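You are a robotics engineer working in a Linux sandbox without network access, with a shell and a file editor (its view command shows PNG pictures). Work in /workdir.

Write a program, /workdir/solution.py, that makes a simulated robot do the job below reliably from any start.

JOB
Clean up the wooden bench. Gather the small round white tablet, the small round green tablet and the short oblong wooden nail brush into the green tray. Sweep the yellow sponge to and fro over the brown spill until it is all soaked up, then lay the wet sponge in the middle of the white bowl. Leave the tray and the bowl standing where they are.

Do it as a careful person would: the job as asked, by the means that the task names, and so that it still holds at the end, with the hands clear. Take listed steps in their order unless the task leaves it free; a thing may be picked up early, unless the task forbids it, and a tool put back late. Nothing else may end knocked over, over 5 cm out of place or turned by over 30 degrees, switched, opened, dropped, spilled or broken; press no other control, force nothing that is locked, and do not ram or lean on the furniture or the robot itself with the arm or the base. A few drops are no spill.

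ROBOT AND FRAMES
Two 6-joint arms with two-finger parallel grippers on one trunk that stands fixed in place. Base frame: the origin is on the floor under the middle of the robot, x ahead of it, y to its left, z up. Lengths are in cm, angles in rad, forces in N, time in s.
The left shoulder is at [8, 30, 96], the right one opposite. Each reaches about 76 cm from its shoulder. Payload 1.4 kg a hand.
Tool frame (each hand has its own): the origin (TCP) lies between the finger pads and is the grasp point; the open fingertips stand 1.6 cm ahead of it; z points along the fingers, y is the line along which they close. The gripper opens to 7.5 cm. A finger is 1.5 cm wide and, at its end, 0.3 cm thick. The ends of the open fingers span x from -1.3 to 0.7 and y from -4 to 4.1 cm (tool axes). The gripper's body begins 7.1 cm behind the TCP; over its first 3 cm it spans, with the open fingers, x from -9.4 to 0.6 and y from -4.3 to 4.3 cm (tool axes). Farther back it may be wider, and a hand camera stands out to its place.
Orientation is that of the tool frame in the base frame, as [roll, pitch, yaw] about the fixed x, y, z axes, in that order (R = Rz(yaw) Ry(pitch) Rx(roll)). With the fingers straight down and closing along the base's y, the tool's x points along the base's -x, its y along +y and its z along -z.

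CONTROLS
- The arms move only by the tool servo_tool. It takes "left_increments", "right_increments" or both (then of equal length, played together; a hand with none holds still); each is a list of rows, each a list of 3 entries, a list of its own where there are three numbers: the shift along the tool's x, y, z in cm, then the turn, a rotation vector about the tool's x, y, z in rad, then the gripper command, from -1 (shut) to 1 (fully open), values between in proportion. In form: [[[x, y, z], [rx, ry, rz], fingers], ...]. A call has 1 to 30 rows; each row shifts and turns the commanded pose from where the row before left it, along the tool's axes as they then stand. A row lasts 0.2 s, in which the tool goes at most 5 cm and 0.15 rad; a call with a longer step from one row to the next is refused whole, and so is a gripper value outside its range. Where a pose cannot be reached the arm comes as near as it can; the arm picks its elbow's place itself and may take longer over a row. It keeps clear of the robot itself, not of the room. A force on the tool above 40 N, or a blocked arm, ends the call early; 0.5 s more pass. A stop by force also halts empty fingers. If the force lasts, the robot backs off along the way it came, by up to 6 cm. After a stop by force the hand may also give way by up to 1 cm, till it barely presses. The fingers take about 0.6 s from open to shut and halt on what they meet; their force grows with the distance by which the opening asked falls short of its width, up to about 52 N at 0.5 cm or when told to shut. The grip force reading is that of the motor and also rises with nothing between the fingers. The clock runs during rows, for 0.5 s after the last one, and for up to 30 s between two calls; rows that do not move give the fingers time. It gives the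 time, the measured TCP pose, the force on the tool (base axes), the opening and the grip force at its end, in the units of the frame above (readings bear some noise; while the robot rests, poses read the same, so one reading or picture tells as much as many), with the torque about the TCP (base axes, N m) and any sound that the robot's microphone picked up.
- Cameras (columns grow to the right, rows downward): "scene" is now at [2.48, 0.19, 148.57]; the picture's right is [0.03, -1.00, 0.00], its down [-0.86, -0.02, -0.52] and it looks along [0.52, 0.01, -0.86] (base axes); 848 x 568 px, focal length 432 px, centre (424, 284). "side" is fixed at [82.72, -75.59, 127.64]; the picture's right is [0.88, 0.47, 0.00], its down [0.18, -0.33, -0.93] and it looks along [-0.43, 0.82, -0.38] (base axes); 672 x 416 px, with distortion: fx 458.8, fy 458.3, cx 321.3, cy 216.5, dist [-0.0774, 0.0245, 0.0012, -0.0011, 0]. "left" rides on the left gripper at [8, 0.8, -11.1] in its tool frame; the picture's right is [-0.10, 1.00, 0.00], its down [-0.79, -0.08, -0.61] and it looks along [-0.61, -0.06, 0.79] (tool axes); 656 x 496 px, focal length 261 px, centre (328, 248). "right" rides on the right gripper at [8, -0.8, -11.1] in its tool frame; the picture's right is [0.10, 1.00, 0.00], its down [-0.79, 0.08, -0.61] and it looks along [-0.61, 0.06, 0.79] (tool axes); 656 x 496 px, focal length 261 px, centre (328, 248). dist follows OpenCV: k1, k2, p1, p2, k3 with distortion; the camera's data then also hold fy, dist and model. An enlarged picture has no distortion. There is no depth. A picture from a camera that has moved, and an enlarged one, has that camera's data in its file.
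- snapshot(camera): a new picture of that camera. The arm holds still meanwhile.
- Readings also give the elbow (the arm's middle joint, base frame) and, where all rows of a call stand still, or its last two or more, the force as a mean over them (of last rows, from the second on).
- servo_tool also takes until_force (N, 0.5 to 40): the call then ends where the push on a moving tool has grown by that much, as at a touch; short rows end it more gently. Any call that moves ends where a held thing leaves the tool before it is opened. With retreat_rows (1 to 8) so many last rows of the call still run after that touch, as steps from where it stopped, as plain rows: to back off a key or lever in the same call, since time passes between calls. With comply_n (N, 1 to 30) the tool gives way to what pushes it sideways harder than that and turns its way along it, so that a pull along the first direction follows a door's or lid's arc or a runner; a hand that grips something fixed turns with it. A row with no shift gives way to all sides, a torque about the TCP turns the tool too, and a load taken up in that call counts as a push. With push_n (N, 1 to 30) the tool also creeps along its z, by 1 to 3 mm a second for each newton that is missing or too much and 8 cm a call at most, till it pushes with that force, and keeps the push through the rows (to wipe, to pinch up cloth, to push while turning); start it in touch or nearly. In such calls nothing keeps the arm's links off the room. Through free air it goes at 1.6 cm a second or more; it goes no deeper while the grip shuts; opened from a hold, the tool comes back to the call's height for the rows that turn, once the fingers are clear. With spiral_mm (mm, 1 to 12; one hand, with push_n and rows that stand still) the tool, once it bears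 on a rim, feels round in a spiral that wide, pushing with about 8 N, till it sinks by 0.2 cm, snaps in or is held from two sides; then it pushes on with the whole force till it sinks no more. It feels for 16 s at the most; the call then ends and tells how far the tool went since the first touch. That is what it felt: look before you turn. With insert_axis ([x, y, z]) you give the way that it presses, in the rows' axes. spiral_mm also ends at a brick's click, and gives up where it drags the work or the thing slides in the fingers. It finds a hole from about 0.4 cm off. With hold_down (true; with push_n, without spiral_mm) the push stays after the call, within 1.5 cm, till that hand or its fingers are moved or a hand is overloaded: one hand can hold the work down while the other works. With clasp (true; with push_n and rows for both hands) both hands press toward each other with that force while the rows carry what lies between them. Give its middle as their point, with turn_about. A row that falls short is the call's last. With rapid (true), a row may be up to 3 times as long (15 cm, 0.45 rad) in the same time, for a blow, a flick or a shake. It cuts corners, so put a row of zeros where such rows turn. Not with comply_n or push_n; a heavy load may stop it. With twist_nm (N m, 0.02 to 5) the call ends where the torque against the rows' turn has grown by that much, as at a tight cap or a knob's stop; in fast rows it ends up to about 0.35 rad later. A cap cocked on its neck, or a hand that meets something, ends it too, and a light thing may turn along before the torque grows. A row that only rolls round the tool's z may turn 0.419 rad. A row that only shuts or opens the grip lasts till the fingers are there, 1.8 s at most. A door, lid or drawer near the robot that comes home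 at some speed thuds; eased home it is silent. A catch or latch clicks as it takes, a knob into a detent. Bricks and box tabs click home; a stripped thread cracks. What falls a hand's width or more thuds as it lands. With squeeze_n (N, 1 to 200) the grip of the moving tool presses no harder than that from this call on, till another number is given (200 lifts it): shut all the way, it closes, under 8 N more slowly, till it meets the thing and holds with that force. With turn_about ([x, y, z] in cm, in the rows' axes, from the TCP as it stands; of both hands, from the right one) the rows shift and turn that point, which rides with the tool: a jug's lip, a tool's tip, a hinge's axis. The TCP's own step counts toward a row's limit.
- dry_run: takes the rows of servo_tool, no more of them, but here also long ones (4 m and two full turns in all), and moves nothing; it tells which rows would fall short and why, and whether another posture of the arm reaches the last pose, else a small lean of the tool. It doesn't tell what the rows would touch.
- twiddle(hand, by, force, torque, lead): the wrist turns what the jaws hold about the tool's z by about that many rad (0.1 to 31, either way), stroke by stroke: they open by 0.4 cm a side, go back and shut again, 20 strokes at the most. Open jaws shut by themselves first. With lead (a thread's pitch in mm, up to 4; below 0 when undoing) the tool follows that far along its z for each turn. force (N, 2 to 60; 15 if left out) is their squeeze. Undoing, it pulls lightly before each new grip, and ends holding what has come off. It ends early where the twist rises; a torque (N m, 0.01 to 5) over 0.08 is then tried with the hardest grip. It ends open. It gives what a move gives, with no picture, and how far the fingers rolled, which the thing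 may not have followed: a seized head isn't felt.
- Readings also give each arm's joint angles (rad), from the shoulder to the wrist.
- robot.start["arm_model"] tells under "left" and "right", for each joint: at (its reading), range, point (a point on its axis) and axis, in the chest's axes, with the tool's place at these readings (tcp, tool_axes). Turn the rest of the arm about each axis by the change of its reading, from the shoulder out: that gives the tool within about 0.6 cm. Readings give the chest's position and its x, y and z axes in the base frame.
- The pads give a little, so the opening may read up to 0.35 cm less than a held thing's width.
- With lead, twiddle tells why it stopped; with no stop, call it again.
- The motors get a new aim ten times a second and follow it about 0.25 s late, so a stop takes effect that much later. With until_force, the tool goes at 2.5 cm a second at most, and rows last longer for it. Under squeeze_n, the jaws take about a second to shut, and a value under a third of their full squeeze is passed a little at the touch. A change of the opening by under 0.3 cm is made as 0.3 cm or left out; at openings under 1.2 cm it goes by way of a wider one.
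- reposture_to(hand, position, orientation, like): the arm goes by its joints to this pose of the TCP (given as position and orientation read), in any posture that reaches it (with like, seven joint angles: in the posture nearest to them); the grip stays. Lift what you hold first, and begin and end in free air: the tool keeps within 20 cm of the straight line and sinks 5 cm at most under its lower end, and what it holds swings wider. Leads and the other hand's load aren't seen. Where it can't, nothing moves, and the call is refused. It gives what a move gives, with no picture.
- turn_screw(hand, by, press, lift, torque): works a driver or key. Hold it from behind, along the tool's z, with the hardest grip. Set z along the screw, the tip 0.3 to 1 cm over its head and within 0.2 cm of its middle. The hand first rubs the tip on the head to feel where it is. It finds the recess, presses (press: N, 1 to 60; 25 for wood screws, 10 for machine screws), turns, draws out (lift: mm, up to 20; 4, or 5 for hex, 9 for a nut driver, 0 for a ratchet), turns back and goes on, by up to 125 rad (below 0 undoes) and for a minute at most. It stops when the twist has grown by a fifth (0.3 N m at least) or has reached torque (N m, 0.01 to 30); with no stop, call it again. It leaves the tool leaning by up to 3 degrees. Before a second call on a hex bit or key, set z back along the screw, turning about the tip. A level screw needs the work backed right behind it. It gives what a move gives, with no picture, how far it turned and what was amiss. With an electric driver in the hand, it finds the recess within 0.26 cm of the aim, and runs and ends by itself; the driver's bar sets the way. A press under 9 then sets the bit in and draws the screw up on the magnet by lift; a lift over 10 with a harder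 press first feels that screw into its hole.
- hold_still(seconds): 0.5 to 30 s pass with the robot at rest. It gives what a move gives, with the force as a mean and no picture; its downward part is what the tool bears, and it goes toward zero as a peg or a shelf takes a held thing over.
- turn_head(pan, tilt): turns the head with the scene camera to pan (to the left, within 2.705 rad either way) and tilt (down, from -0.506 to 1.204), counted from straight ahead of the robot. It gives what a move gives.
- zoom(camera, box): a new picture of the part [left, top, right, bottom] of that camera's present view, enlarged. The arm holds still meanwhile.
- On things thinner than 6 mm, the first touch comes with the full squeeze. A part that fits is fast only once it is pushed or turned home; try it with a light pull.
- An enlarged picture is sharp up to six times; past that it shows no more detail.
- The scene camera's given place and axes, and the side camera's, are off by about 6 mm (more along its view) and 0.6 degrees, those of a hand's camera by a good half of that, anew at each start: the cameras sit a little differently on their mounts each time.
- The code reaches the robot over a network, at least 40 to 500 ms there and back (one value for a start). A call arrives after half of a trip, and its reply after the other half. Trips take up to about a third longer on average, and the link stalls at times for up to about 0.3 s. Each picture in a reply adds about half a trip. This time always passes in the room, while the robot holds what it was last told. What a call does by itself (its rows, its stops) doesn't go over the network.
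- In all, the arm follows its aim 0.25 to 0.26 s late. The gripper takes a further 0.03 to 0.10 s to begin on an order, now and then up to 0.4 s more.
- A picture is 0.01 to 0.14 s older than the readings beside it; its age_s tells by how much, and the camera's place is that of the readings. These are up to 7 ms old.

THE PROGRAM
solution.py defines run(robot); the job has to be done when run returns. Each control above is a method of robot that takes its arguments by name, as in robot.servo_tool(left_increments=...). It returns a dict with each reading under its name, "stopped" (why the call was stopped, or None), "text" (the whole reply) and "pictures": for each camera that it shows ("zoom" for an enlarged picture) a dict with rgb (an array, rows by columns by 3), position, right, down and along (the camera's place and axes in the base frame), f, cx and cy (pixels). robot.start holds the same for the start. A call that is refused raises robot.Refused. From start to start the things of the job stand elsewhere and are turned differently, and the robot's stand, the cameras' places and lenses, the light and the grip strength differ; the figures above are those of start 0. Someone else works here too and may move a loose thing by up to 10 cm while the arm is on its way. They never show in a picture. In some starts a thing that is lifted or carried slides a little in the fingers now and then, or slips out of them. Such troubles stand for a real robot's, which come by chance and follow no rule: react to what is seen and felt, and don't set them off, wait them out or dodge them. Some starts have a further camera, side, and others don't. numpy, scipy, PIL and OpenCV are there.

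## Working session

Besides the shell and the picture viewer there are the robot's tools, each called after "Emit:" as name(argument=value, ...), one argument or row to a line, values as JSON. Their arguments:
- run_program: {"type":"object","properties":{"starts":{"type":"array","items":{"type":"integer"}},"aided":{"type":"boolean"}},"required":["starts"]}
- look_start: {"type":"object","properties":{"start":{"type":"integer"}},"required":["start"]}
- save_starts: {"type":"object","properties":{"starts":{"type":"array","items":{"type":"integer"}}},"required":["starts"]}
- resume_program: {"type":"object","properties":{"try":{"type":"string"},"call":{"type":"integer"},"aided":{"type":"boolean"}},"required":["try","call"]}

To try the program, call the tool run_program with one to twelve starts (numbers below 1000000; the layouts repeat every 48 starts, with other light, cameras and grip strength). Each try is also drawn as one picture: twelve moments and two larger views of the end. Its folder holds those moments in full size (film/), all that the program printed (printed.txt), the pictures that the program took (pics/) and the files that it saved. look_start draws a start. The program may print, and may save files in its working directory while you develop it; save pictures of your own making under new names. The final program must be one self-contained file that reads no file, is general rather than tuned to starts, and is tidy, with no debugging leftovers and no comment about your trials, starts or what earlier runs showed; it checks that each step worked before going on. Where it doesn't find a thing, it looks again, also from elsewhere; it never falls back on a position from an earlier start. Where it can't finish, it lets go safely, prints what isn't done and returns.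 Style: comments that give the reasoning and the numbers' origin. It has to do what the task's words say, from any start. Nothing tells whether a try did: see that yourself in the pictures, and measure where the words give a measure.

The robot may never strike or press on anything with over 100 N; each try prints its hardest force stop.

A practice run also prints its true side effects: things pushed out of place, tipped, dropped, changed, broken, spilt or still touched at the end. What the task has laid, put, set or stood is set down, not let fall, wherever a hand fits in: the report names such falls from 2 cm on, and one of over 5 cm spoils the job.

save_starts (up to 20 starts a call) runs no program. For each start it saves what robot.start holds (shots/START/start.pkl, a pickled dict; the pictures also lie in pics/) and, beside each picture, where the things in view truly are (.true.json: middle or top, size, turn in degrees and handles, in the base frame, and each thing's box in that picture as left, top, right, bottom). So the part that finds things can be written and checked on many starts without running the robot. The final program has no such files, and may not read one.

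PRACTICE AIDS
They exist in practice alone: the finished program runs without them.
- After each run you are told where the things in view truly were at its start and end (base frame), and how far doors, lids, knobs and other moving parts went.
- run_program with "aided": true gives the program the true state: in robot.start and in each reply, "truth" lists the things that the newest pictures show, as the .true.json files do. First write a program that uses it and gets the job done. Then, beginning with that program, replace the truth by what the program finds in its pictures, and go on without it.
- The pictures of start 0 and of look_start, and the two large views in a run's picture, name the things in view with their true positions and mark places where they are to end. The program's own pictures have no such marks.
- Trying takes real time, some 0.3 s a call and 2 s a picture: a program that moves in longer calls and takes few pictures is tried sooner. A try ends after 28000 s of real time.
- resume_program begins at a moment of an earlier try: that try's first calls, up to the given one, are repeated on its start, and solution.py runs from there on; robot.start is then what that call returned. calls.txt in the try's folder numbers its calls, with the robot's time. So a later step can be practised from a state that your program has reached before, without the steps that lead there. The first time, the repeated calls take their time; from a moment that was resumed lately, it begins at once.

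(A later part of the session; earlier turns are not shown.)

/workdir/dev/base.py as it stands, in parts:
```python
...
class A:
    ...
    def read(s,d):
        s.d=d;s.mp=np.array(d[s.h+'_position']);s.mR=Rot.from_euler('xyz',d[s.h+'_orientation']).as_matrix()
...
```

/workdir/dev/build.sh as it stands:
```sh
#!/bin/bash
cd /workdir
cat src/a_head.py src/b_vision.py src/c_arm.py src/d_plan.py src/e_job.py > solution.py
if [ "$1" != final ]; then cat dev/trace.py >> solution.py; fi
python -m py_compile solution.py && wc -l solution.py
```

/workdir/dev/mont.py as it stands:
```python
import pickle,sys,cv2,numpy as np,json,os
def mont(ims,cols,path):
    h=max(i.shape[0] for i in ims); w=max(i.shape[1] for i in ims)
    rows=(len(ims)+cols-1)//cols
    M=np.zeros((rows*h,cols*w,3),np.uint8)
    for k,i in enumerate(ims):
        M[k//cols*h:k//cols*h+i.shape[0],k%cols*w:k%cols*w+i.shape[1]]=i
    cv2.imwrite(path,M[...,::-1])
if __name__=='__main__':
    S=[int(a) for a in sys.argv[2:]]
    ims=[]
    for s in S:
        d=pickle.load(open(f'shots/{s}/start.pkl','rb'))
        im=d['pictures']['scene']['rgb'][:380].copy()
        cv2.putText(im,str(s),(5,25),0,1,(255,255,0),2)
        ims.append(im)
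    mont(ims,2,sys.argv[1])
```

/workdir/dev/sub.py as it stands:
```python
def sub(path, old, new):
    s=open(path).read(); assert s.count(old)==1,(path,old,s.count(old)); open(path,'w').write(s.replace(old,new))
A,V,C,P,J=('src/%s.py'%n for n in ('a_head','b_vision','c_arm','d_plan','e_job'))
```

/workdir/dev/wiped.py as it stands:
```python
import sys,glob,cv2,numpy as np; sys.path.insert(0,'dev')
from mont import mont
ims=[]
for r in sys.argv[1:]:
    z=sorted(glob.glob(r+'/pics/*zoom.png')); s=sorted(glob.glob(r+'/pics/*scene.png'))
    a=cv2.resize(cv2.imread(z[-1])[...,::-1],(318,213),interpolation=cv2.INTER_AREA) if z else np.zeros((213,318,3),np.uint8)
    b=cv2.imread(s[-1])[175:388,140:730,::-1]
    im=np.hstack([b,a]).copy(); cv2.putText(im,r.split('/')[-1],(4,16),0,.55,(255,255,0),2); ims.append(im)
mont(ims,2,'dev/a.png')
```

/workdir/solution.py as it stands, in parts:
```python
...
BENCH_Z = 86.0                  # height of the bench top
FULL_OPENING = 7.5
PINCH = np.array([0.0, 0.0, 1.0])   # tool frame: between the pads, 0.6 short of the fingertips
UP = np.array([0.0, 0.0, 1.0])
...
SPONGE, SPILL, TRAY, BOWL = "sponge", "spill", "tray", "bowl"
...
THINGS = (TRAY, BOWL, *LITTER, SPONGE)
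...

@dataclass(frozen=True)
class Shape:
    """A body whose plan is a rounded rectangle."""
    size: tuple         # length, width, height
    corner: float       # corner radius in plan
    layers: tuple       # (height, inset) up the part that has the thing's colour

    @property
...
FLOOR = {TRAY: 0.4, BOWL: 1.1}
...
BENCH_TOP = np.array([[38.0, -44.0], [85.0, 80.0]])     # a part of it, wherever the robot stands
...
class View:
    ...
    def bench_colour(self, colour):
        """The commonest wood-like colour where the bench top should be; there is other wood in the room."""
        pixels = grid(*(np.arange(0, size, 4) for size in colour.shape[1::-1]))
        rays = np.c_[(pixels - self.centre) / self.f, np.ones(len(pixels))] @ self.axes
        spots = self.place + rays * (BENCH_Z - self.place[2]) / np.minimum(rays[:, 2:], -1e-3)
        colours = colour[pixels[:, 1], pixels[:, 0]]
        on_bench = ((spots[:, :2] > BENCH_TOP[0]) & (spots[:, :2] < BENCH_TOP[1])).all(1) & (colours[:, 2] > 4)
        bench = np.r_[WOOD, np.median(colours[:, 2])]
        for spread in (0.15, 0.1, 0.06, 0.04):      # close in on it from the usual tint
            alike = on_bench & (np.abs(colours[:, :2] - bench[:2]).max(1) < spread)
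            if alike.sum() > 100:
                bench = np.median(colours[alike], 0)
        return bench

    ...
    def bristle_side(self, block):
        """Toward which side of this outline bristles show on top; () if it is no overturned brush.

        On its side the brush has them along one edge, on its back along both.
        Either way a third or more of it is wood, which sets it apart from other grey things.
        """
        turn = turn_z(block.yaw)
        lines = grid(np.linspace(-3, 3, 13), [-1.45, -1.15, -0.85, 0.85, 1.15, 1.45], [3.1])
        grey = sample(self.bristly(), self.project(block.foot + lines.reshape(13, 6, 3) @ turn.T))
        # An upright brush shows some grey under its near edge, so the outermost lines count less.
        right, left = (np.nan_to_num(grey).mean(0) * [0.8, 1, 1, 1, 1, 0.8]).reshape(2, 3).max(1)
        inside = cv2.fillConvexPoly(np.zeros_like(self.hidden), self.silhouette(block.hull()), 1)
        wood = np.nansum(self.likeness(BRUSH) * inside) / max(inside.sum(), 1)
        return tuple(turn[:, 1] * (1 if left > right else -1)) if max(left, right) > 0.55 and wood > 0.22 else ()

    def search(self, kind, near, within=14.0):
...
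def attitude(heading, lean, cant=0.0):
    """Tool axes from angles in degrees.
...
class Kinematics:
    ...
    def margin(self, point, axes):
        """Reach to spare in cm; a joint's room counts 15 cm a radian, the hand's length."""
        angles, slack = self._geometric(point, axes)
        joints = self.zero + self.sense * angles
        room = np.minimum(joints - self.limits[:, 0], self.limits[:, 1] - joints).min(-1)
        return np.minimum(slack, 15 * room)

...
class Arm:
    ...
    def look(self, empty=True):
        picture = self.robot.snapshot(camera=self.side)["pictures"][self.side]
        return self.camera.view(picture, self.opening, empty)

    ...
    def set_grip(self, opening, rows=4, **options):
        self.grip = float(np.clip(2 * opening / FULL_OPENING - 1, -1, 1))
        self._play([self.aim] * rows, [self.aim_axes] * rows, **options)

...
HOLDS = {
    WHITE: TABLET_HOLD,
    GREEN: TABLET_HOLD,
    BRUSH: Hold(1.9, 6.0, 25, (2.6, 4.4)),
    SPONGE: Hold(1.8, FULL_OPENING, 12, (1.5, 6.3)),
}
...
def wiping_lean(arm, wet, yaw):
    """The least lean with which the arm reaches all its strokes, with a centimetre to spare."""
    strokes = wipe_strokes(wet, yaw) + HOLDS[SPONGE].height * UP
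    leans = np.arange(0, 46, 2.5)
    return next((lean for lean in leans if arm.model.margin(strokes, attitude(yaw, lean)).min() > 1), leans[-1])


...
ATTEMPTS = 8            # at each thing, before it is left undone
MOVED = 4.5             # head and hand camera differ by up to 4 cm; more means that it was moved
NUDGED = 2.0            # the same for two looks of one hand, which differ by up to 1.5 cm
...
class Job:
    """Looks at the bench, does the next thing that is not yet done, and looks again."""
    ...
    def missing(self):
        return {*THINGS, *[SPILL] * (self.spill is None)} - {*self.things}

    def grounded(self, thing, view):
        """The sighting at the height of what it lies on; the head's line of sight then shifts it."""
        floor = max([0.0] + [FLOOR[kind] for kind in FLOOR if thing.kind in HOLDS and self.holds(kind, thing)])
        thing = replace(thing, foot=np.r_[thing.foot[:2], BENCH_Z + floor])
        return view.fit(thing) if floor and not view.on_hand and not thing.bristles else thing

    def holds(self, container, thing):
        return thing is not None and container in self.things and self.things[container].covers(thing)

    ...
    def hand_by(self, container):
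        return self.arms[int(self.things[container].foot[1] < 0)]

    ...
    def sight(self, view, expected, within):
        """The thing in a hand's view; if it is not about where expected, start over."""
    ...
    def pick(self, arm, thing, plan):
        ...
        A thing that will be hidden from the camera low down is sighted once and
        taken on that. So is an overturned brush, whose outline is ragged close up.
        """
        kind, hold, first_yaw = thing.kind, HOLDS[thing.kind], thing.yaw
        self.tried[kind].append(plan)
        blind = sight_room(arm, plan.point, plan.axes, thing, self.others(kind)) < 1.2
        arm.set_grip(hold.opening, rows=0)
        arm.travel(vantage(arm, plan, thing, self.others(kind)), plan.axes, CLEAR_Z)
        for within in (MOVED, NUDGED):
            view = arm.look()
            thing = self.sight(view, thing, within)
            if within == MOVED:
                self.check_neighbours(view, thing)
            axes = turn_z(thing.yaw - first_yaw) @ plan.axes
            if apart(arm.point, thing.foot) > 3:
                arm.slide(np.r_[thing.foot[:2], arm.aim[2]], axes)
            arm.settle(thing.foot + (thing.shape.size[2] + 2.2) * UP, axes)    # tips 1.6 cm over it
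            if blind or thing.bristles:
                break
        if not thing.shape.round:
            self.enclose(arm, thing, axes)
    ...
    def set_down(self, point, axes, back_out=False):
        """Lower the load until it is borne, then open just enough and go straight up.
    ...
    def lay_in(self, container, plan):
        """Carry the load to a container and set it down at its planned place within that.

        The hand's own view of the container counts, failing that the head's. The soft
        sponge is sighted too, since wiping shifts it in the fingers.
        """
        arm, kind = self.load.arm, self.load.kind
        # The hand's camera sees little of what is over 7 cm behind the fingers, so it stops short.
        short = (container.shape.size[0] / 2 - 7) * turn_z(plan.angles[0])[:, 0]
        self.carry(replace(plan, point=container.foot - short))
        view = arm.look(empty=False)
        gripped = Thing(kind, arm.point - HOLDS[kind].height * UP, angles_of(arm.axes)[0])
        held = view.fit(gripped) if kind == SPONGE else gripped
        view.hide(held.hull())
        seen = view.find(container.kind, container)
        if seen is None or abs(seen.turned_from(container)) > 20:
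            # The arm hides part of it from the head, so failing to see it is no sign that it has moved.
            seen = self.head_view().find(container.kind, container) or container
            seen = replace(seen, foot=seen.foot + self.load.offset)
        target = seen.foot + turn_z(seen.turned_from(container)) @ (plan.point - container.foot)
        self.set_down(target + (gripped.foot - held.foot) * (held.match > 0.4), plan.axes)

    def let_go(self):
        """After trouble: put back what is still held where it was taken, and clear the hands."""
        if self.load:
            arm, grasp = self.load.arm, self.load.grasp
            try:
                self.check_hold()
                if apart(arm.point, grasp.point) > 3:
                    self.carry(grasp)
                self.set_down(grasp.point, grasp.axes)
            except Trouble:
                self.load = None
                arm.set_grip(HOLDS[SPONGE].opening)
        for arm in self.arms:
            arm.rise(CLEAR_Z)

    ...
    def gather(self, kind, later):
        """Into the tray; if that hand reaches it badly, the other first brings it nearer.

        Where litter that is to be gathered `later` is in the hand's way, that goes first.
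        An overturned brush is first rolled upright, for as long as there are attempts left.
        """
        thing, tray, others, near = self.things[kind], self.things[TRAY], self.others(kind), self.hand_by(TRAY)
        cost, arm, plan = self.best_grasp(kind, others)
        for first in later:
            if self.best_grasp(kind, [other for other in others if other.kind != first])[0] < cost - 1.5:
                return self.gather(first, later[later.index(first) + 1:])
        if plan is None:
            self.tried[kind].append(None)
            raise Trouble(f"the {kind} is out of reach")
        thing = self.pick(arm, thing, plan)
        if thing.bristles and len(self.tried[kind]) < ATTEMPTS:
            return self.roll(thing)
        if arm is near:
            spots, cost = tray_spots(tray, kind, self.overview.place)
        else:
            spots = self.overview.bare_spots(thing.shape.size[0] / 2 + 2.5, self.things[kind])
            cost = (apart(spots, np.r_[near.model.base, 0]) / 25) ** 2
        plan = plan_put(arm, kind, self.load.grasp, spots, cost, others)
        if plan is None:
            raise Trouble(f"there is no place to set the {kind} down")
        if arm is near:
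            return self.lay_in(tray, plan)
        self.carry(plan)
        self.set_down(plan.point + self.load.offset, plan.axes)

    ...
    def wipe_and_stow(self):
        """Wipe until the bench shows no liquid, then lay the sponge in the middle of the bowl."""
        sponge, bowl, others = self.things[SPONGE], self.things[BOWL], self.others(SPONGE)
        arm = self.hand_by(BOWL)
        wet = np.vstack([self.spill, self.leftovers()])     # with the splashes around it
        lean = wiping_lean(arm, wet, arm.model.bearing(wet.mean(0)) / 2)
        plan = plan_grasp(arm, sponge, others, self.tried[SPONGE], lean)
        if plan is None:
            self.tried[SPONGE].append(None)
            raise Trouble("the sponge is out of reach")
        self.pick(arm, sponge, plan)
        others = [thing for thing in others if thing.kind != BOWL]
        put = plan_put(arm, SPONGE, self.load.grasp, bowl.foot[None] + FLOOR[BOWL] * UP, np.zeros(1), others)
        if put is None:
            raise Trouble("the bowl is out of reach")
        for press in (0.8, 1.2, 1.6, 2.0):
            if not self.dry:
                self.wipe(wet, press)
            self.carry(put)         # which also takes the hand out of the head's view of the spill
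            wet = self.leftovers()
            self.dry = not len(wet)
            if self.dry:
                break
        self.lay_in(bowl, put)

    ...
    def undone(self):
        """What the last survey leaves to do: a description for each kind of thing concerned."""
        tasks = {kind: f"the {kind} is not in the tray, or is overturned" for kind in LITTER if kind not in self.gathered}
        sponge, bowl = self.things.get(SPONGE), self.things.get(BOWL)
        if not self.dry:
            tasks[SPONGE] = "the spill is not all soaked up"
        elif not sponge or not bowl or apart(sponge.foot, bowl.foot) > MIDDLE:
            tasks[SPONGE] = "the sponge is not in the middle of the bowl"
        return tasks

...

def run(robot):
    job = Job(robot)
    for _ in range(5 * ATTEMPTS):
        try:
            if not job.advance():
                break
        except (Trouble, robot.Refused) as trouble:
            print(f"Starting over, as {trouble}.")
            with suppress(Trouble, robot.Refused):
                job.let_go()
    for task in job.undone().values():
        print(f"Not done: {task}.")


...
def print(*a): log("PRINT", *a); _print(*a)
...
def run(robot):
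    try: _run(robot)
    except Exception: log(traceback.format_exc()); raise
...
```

```bash
cd /workdir && for d in runs/021_start*; do echo -n "$d: "; grep "find tray\|find bowl" $d/log.txt | sed 's/.*find \(tray\|bowl\) \(hand\|head\).*\(m [0-9.]*\|None\)/\1 \2 \3/' | tr '\n' '|'; echo; done; python dev/wiped.py runs/021_start*; for s in 207 211 202; do echo == $s; grep "^pick\|^gather\|^wipe \|^leftovers\|PRINT\|^straddle" runs/021_start$s/log.txt | cut -c1-140; done
```

```text
runs/021_start192: tray hand m 0.66|tray hand m 0.69|tray hand m 0.69|bowl hand m 0.71|
runs/021_start198: tray hand m 0.70|tray hand m 0.88|tray hand m 0.64|bowl hand m 0.74|
runs/021_start199: tray hand m 0.69|tray hand m 0.67|tray hand m 0.64|bowl hand m 0.80|
runs/021_start200: tray hand m 0.87|tray hand m 0.74|tray hand m 0.65|bowl hand m 0.83|
runs/021_start202: tray hand m 0.69|tray hand m 0.65|tray hand m 0.75|bowl hand m 0.80|
runs/021_start204: tray hand m 0.85|tray hand m 0.67|tray hand m 0.66|bowl hand m 0.84|
runs/021_start207: tray hand m 0.71|tray hand m 0.71|tray hand m 0.72|bowl hand m 0.63|
runs/021_start210: tray hand m 0.72|tray hand m 0.86|tray hand m 0.65|bowl hand m 0.75|
runs/021_start211: tray hand m 0.71|tray hand m 0.74|tray hand m 0.65|bowl hand m 0.71|
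== 207
gather white tablet ['green tablet', 'nail brush']
pick left white[46.69 12.45 86.  ] yaw 0 m 0.90 plan[46.69 12.45 86.8 ] [-25.   0.   0.] cost 0.00
straddle left white[46.87 12.17 86.36] yaw 0 m 0.90 axes[-25.  -0.   0.]
gather green tablet ['nail brush']
pick right green[63.16 -4.84 86.  ] yaw -0 m 0.91 plan[63.16 -4.84 86.8 ] [25. 40.  0.] cost 1.78
straddle right green[63.44 -5.46 86.31] yaw -0 m 0.90 axes[25. 40. -0.]
gather green tablet ['nail brush']
pick left green[42.29 18.58 86.  ] yaw -0 m 0.90 plan[42.29 18.58 86.8 ] [-15.   0.   0.] cost 0.00
straddle left green[42.37 18.43 86.42] yaw -0 m 0.90 axes[-15.  -0.   0.]
gather nail brush []
pick left nail [43.7   4.33 86.  ] yaw 135 m 0.80 plan[43.7   4.33 87.9 ] [315.29   5.     0.  ] cost 0.03
leftovers -> array(6470, 3) 
pick right spong[ 56.68 -19.38  86.  ] yaw 12 m 0.87 plan[ 56.68 -19.38  87.8 ] [11.9 25.   0. ] cost 0.69
wipe array(8013, 3) 0.80
leftovers -> [] 
leftovers -> [] 
== 211
gather white tablet ['green tablet', 'nail brush']
pick left white[45.59 12.53 86.  ] yaw 0 m 0.89 plan[45.59 12.53 86.8 ] [-25.   0.   0.] cost 0.00
straddle left white[45.33 10.6  86.18] yaw 0 m 0.86 axes[-25.  -0.   0.]
gather green tablet ['nail brush']
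pick left green[53.89 10.97 86.  ] yaw -0 m 0.90 plan[53.89 10.97 86.8 ] [-20.   17.5   0. ] cost 0.34
straddle left green[54.14  9.28 87.13] yaw -0 m 0.89 axes[-20.  17.  -0.]
gather nail brush []
pick left nail [49.69  2.58 86.  ] yaw -4 m 0.82 plan[49.69  2.58 87.9 ] [-4.19 17.5   0.  ] cost 0.36
leftovers -> array(6808, 3) 
pick right spong[ 57.82 -19.24  86.  ] yaw 13 m 0.87 plan[ 57.82 -19.24  87.8 ] [12.66 27.5   0.  ] cost 0.84
wipe array(8397, 3) 0.80
leftovers -> [] 
leftovers -> [] 
== 202
gather white tablet ['green tablet', 'nail brush']
pick left white[43.74 -0.64 86.  ] yaw -0 m 0.89 plan[43.74 -0.64 86.8 ] [-40.  10.   0.] cost 0.11
straddle left white[43.61 -2.24 86.99] yaw -0 m 0.88 axes[-40.  10.   0.]
gather green tablet ['nail brush']
pick left green[59.68  4.96 86.  ] yaw 0 m 0.90 plan[59.68  4.96 86.8 ] [-25.   32.5   0. ] cost 1.17
straddle left green[59.74  4.35 87.85] yaw 0 m 0.87 axes[-25.  32.  -0.]
gather nail brush []
pick left nail [41.32  8.95 86.  ] yaw 85 m 0.76 plan[41.32  8.95 87.9 ] [264.7   0.    0. ] cost 0.11
leftovers -> array(6812, 3) 
pick right spong[ 57.69 -20.15  86.  ] yaw 12 m 0.87 plan[ 57.69 -20.15  87.8 ] [11.54 25.    0.  ] cost 0.69
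wipe array(8406, 3) 0.80
leftovers -> [] 
leftovers -> [] 
```

View /workdir/dev/a.png

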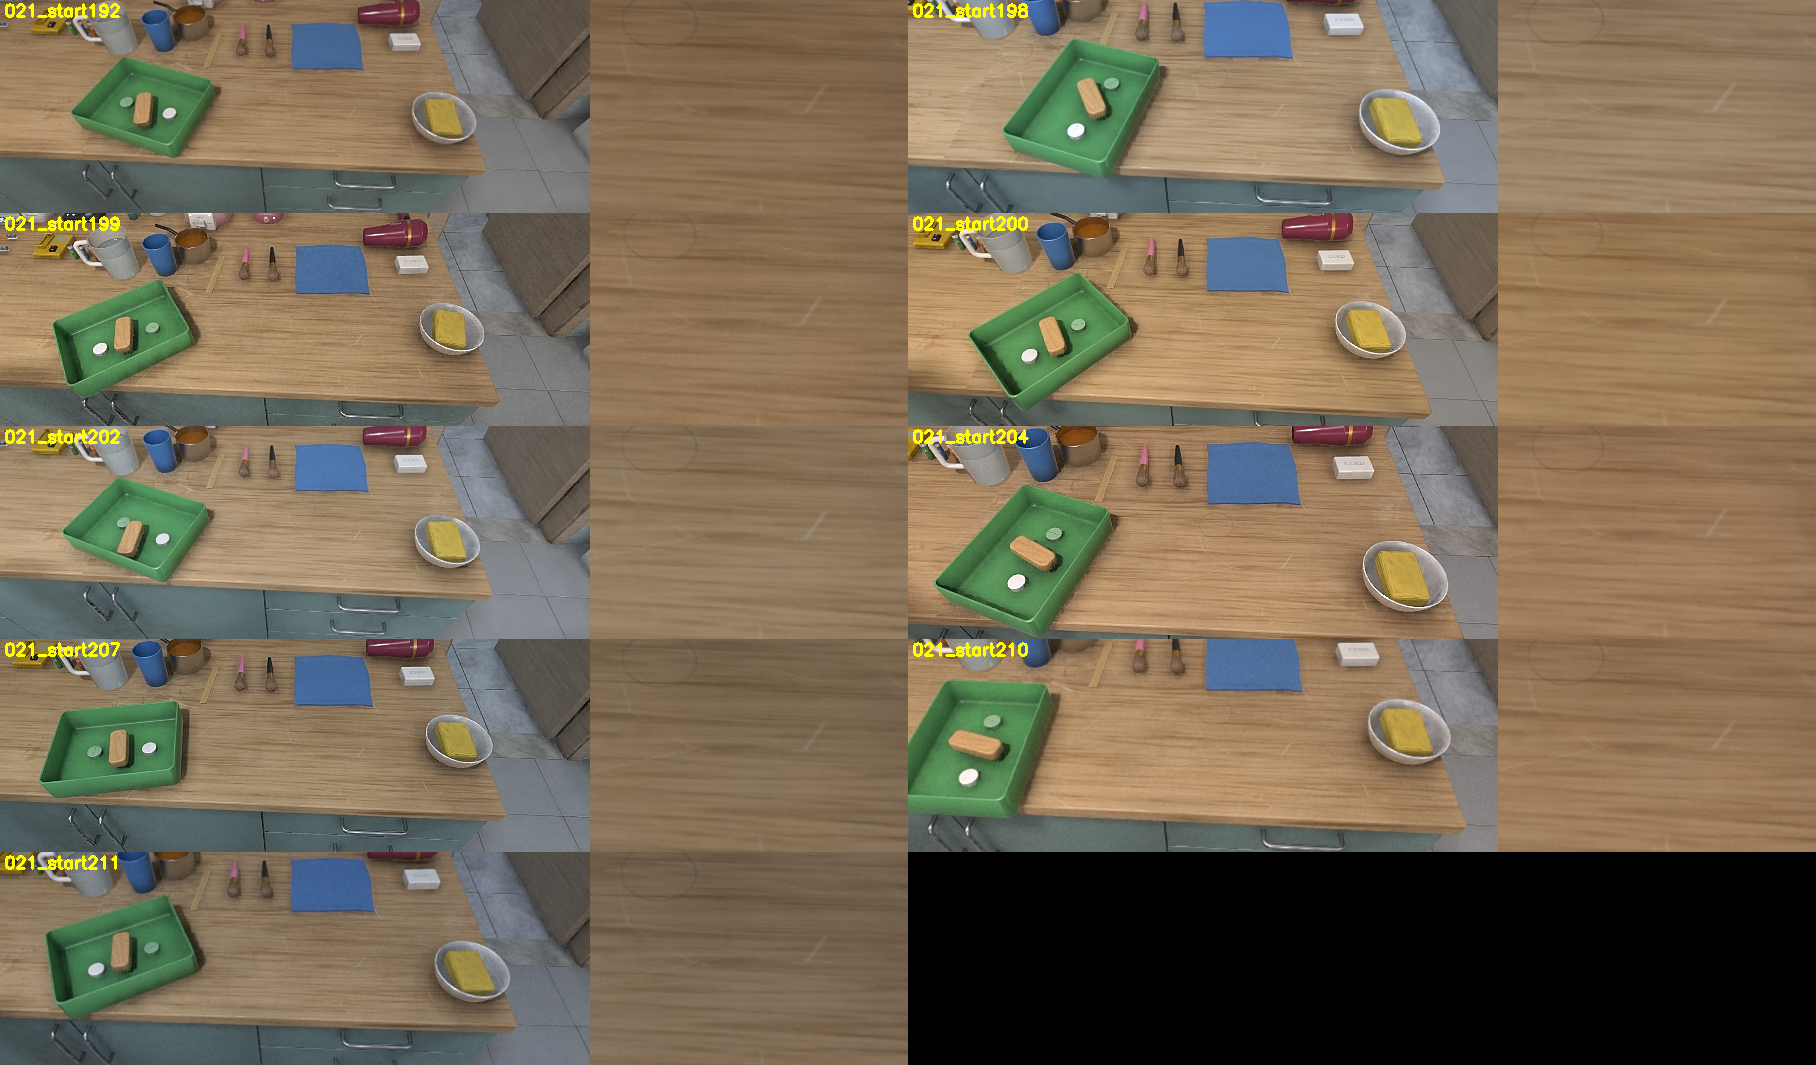

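```bash
cd /workdir && python - <<'EOF'
import sys; sys.path.insert(0,'dev')
from sub import *
sub(J,'''        for within in (MOVED, NUDGED):
            view = arm.look()
            thing = self.sight(view, thing, within)
            if within == MOVED:
''','''        for first_look in (True, False):
            view = arm.look()
            thing = self.sight(view, thing, MOVED if first_look else NUDGED)
            if first_look:
''')
sub(J,'''        self.set_down(target + (gripped.foot - held.foot) * (held.match > 0.4), plan.axes)
''','''        if held.match > 0.4:        # less than for a free sponge, as the fingers pinch its outline in
            target += gripped.foot - held.foot
        self.set_down(target, plan.axes)
''')
sub(J,'''        return {*THINGS, *[SPILL] * (self.spill is None)} - {*self.things}
''','''        lost = set(THINGS) - set(self.things)
        return lost | {SPILL} if self.spill is None else lost
''')
sub(J,'''        tasks = {kind: f"the {kind} is not in the tray, or is overturned" for kind in LITTER if kind not in self.gathered}
''','''        tasks = {kind: f"the {kind} is not in the tray, or is overturned"
                 for kind in LITTER if kind not in self.gathered}
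''')
sub(J,'''            except Trouble:
                self.load = None
                arm.set_grip(HOLDS[SPONGE].opening)
''','''            except (Trouble, self.robot.Refused):
                self.load = None
                arm.set_grip(FULL_OPENING)
''')
EOF
dev/build.sh final; awk 'length>110 {print FILENAME": "FNR": "length}' solution.py; python -m pyflakes solution.py 2>&1 | head; python - <<'EOF'
import ast,re
s=open('/workdir/solution.py').read(); t=ast.parse(s)
names=[n.name for n in ast.walk(t) if isinstance(n,(ast.FunctionDef,ast.ClassDef))]
names+=[x.id for n in t.body if isinstance(n,ast.Assign) for tg in n.targets for x in ast.walk(tg) if isinstance(x,ast.Name)]
names+=list({n.attr for n in ast.walk(t) if isinstance(n,ast.Attribute) and isinstance(n.ctx,ast.Store)})
for n in names:
    if len(re.findall(r'\b'+n+r'\b',s))<2: print('unused',n)
# unused locals and arguments
for f in ast.walk(t):
    if isinstance(f,ast.FunctionDef):
        st={x.id for x in ast.walk(f) if isinstance(x,ast.Name) and isinstance(x.ctx,ast.Store)}|{a.arg for a in f.args.args}
        ld={x.id for x in ast.walk(f) if isinstance(x,ast.Name) and isinstance(x.ctx,ast.Load)}
        if st-ld-{'_','self'}: print(f.name,st-ld-{'_','self'})
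print(re.findall(r'.*(?:open\(|trial|start \d|run \d|debug|truth).*',s))
EOF
```

```text
1283 solution.py
solution.py: 178: 111
solution.py: 342: 113
solution.py: 866: 112
solution.py: 967: 111
solution.py: 1155: 111
python3.13: No module named pyflakes
unused run
[]
```

```bash
cd /workdir && for n in 178 342 866 967 1155; do sed -n ${n}p solution.py; done; python - <<'EOF'
import sys; sys.path.insert(0,'dev')
from sub import *
sub(V,'''        on_bench = ((spots[:, :2] > BENCH_TOP[0]) & (spots[:, :2] < BENCH_TOP[1])).all(1) & (colours[:, 2] > 4)
''','''        on_bench = ((spots[:, :2] > BENCH_TOP[0]) & (spots[:, :2] < BENCH_TOP[1])).all(1)
        on_bench &= colours[:, 2] > 4       # not the black hand, nor deep shadow
''')
sub(V,'''        return tuple(turn[:, 1] * (1 if left > right else -1)) if max(left, right) > 0.55 and wood > 0.22 else ()
''','''        if max(left, right) > 0.55 and wood > 0.22:
            return tuple(turn[:, 1] * (1 if left > right else -1))
        return ()
''')
sub(P,'''    return next((lean for lean in leans if arm.model.margin(strokes, attitude(yaw, lean)).min() > 1), leans[-1])
''','''    enough = (lean for lean in leans if arm.model.margin(strokes, attitude(yaw, lean)).min() > 1)
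    return next(enough, leans[-1])
''')
sub(J,'''        floor = max([0.0] + [FLOOR[kind] for kind in FLOOR if thing.kind in HOLDS and self.holds(kind, thing)])
''','''        floors = [FLOOR[kind] for kind in FLOOR if thing.kind in HOLDS and self.holds(kind, thing)]
        floor = max(floors, default=0.0)
''')
sub(J,'''        thing, tray, others, near = self.things[kind], self.things[TRAY], self.others(kind), self.hand_by(TRAY)
''','''        thing, tray = self.things[kind], self.things[TRAY]
        others, near = self.others(kind), self.hand_by(TRAY)
''')
sub(A,'''FULL_OPENING = 7.5
''','''FULL_OPENING = 7.5              # of the gripper
''')
sub(P,'''@dataclass(frozen=True)
class Plan:
    point: np.ndarray
    angles: np.ndarray      # heading, lean, cant
    cost: float
''','''@dataclass(frozen=True)
class Plan:
    """A pose for the pinch point."""
    point: np.ndarray
    angles: np.ndarray      # heading, lean, cant
    cost: float             # ranks the options; 1 is as bad as gripping with a lean of 30 degrees
''')
sub(J,'''        for press in (0.8, 1.2, 1.6, 2.0):
''','''        for press in (0.8, 1.2, 1.6, 2.0):      # about 4 N at first, and harder while liquid is left
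''')
sub(J,'''def run(robot):
    job = Job(robot)
    for _ in range(5 * ATTEMPTS):
''','''def run(robot):
    job = Job(robot)
    for _ in range(5 * ATTEMPTS):       # four things to move, and as many rounds again to search
''')
sub(J,"and as many rounds again to search","and some rounds of searching")
EOF
dev/build.sh final; awk 'length>110 {print FILENAME": "FNR": "length}' solution.py; tail -22 solution.py
```

```text
        on_bench = ((spots[:, :2] > BENCH_TOP[0]) & (spots[:, :2] < BENCH_TOP[1])).all(1) & (colours[:, 2] > 4)
        return tuple(turn[:, 1] * (1 if left > right else -1)) if max(left, right) > 0.55 and wood > 0.22 else ()
    return next((lean for lean in leans if arm.model.margin(strokes, attitude(yaw, lean)).min() > 1), leans[-1])
        floor = max([0.0] + [FLOOR[kind] for kind in FLOOR if thing.kind in HOLDS and self.holds(kind, thing)])
        thing, tray, others, near = self.things[kind], self.things[TRAY], self.others(kind), self.hand_by(TRAY)
1290 solution.py
                return True
            if not missing and len(self.tried[kind]) < ATTEMPTS:
                ready.append(kind)
        if litter := [kind for kind in ready if kind in LITTER]:
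            self.gather(litter[0], litter[1:])
        elif ready:
            self.wipe_and_stow()
        return bool(ready)


def run(robot):
    job = Job(robot)
    for _ in range(5 * ATTEMPTS):       # four things to move, and some rounds of searching
        try:
            if not job.advance():
                break
        except (Trouble, robot.Refused) as trouble:
            print(f"Starting over, as {trouble}.")
            with suppress(Trouble, robot.Refused):
                job.let_go()
    for task in job.undone().values():
        print(f"Not done: {task}.")
```

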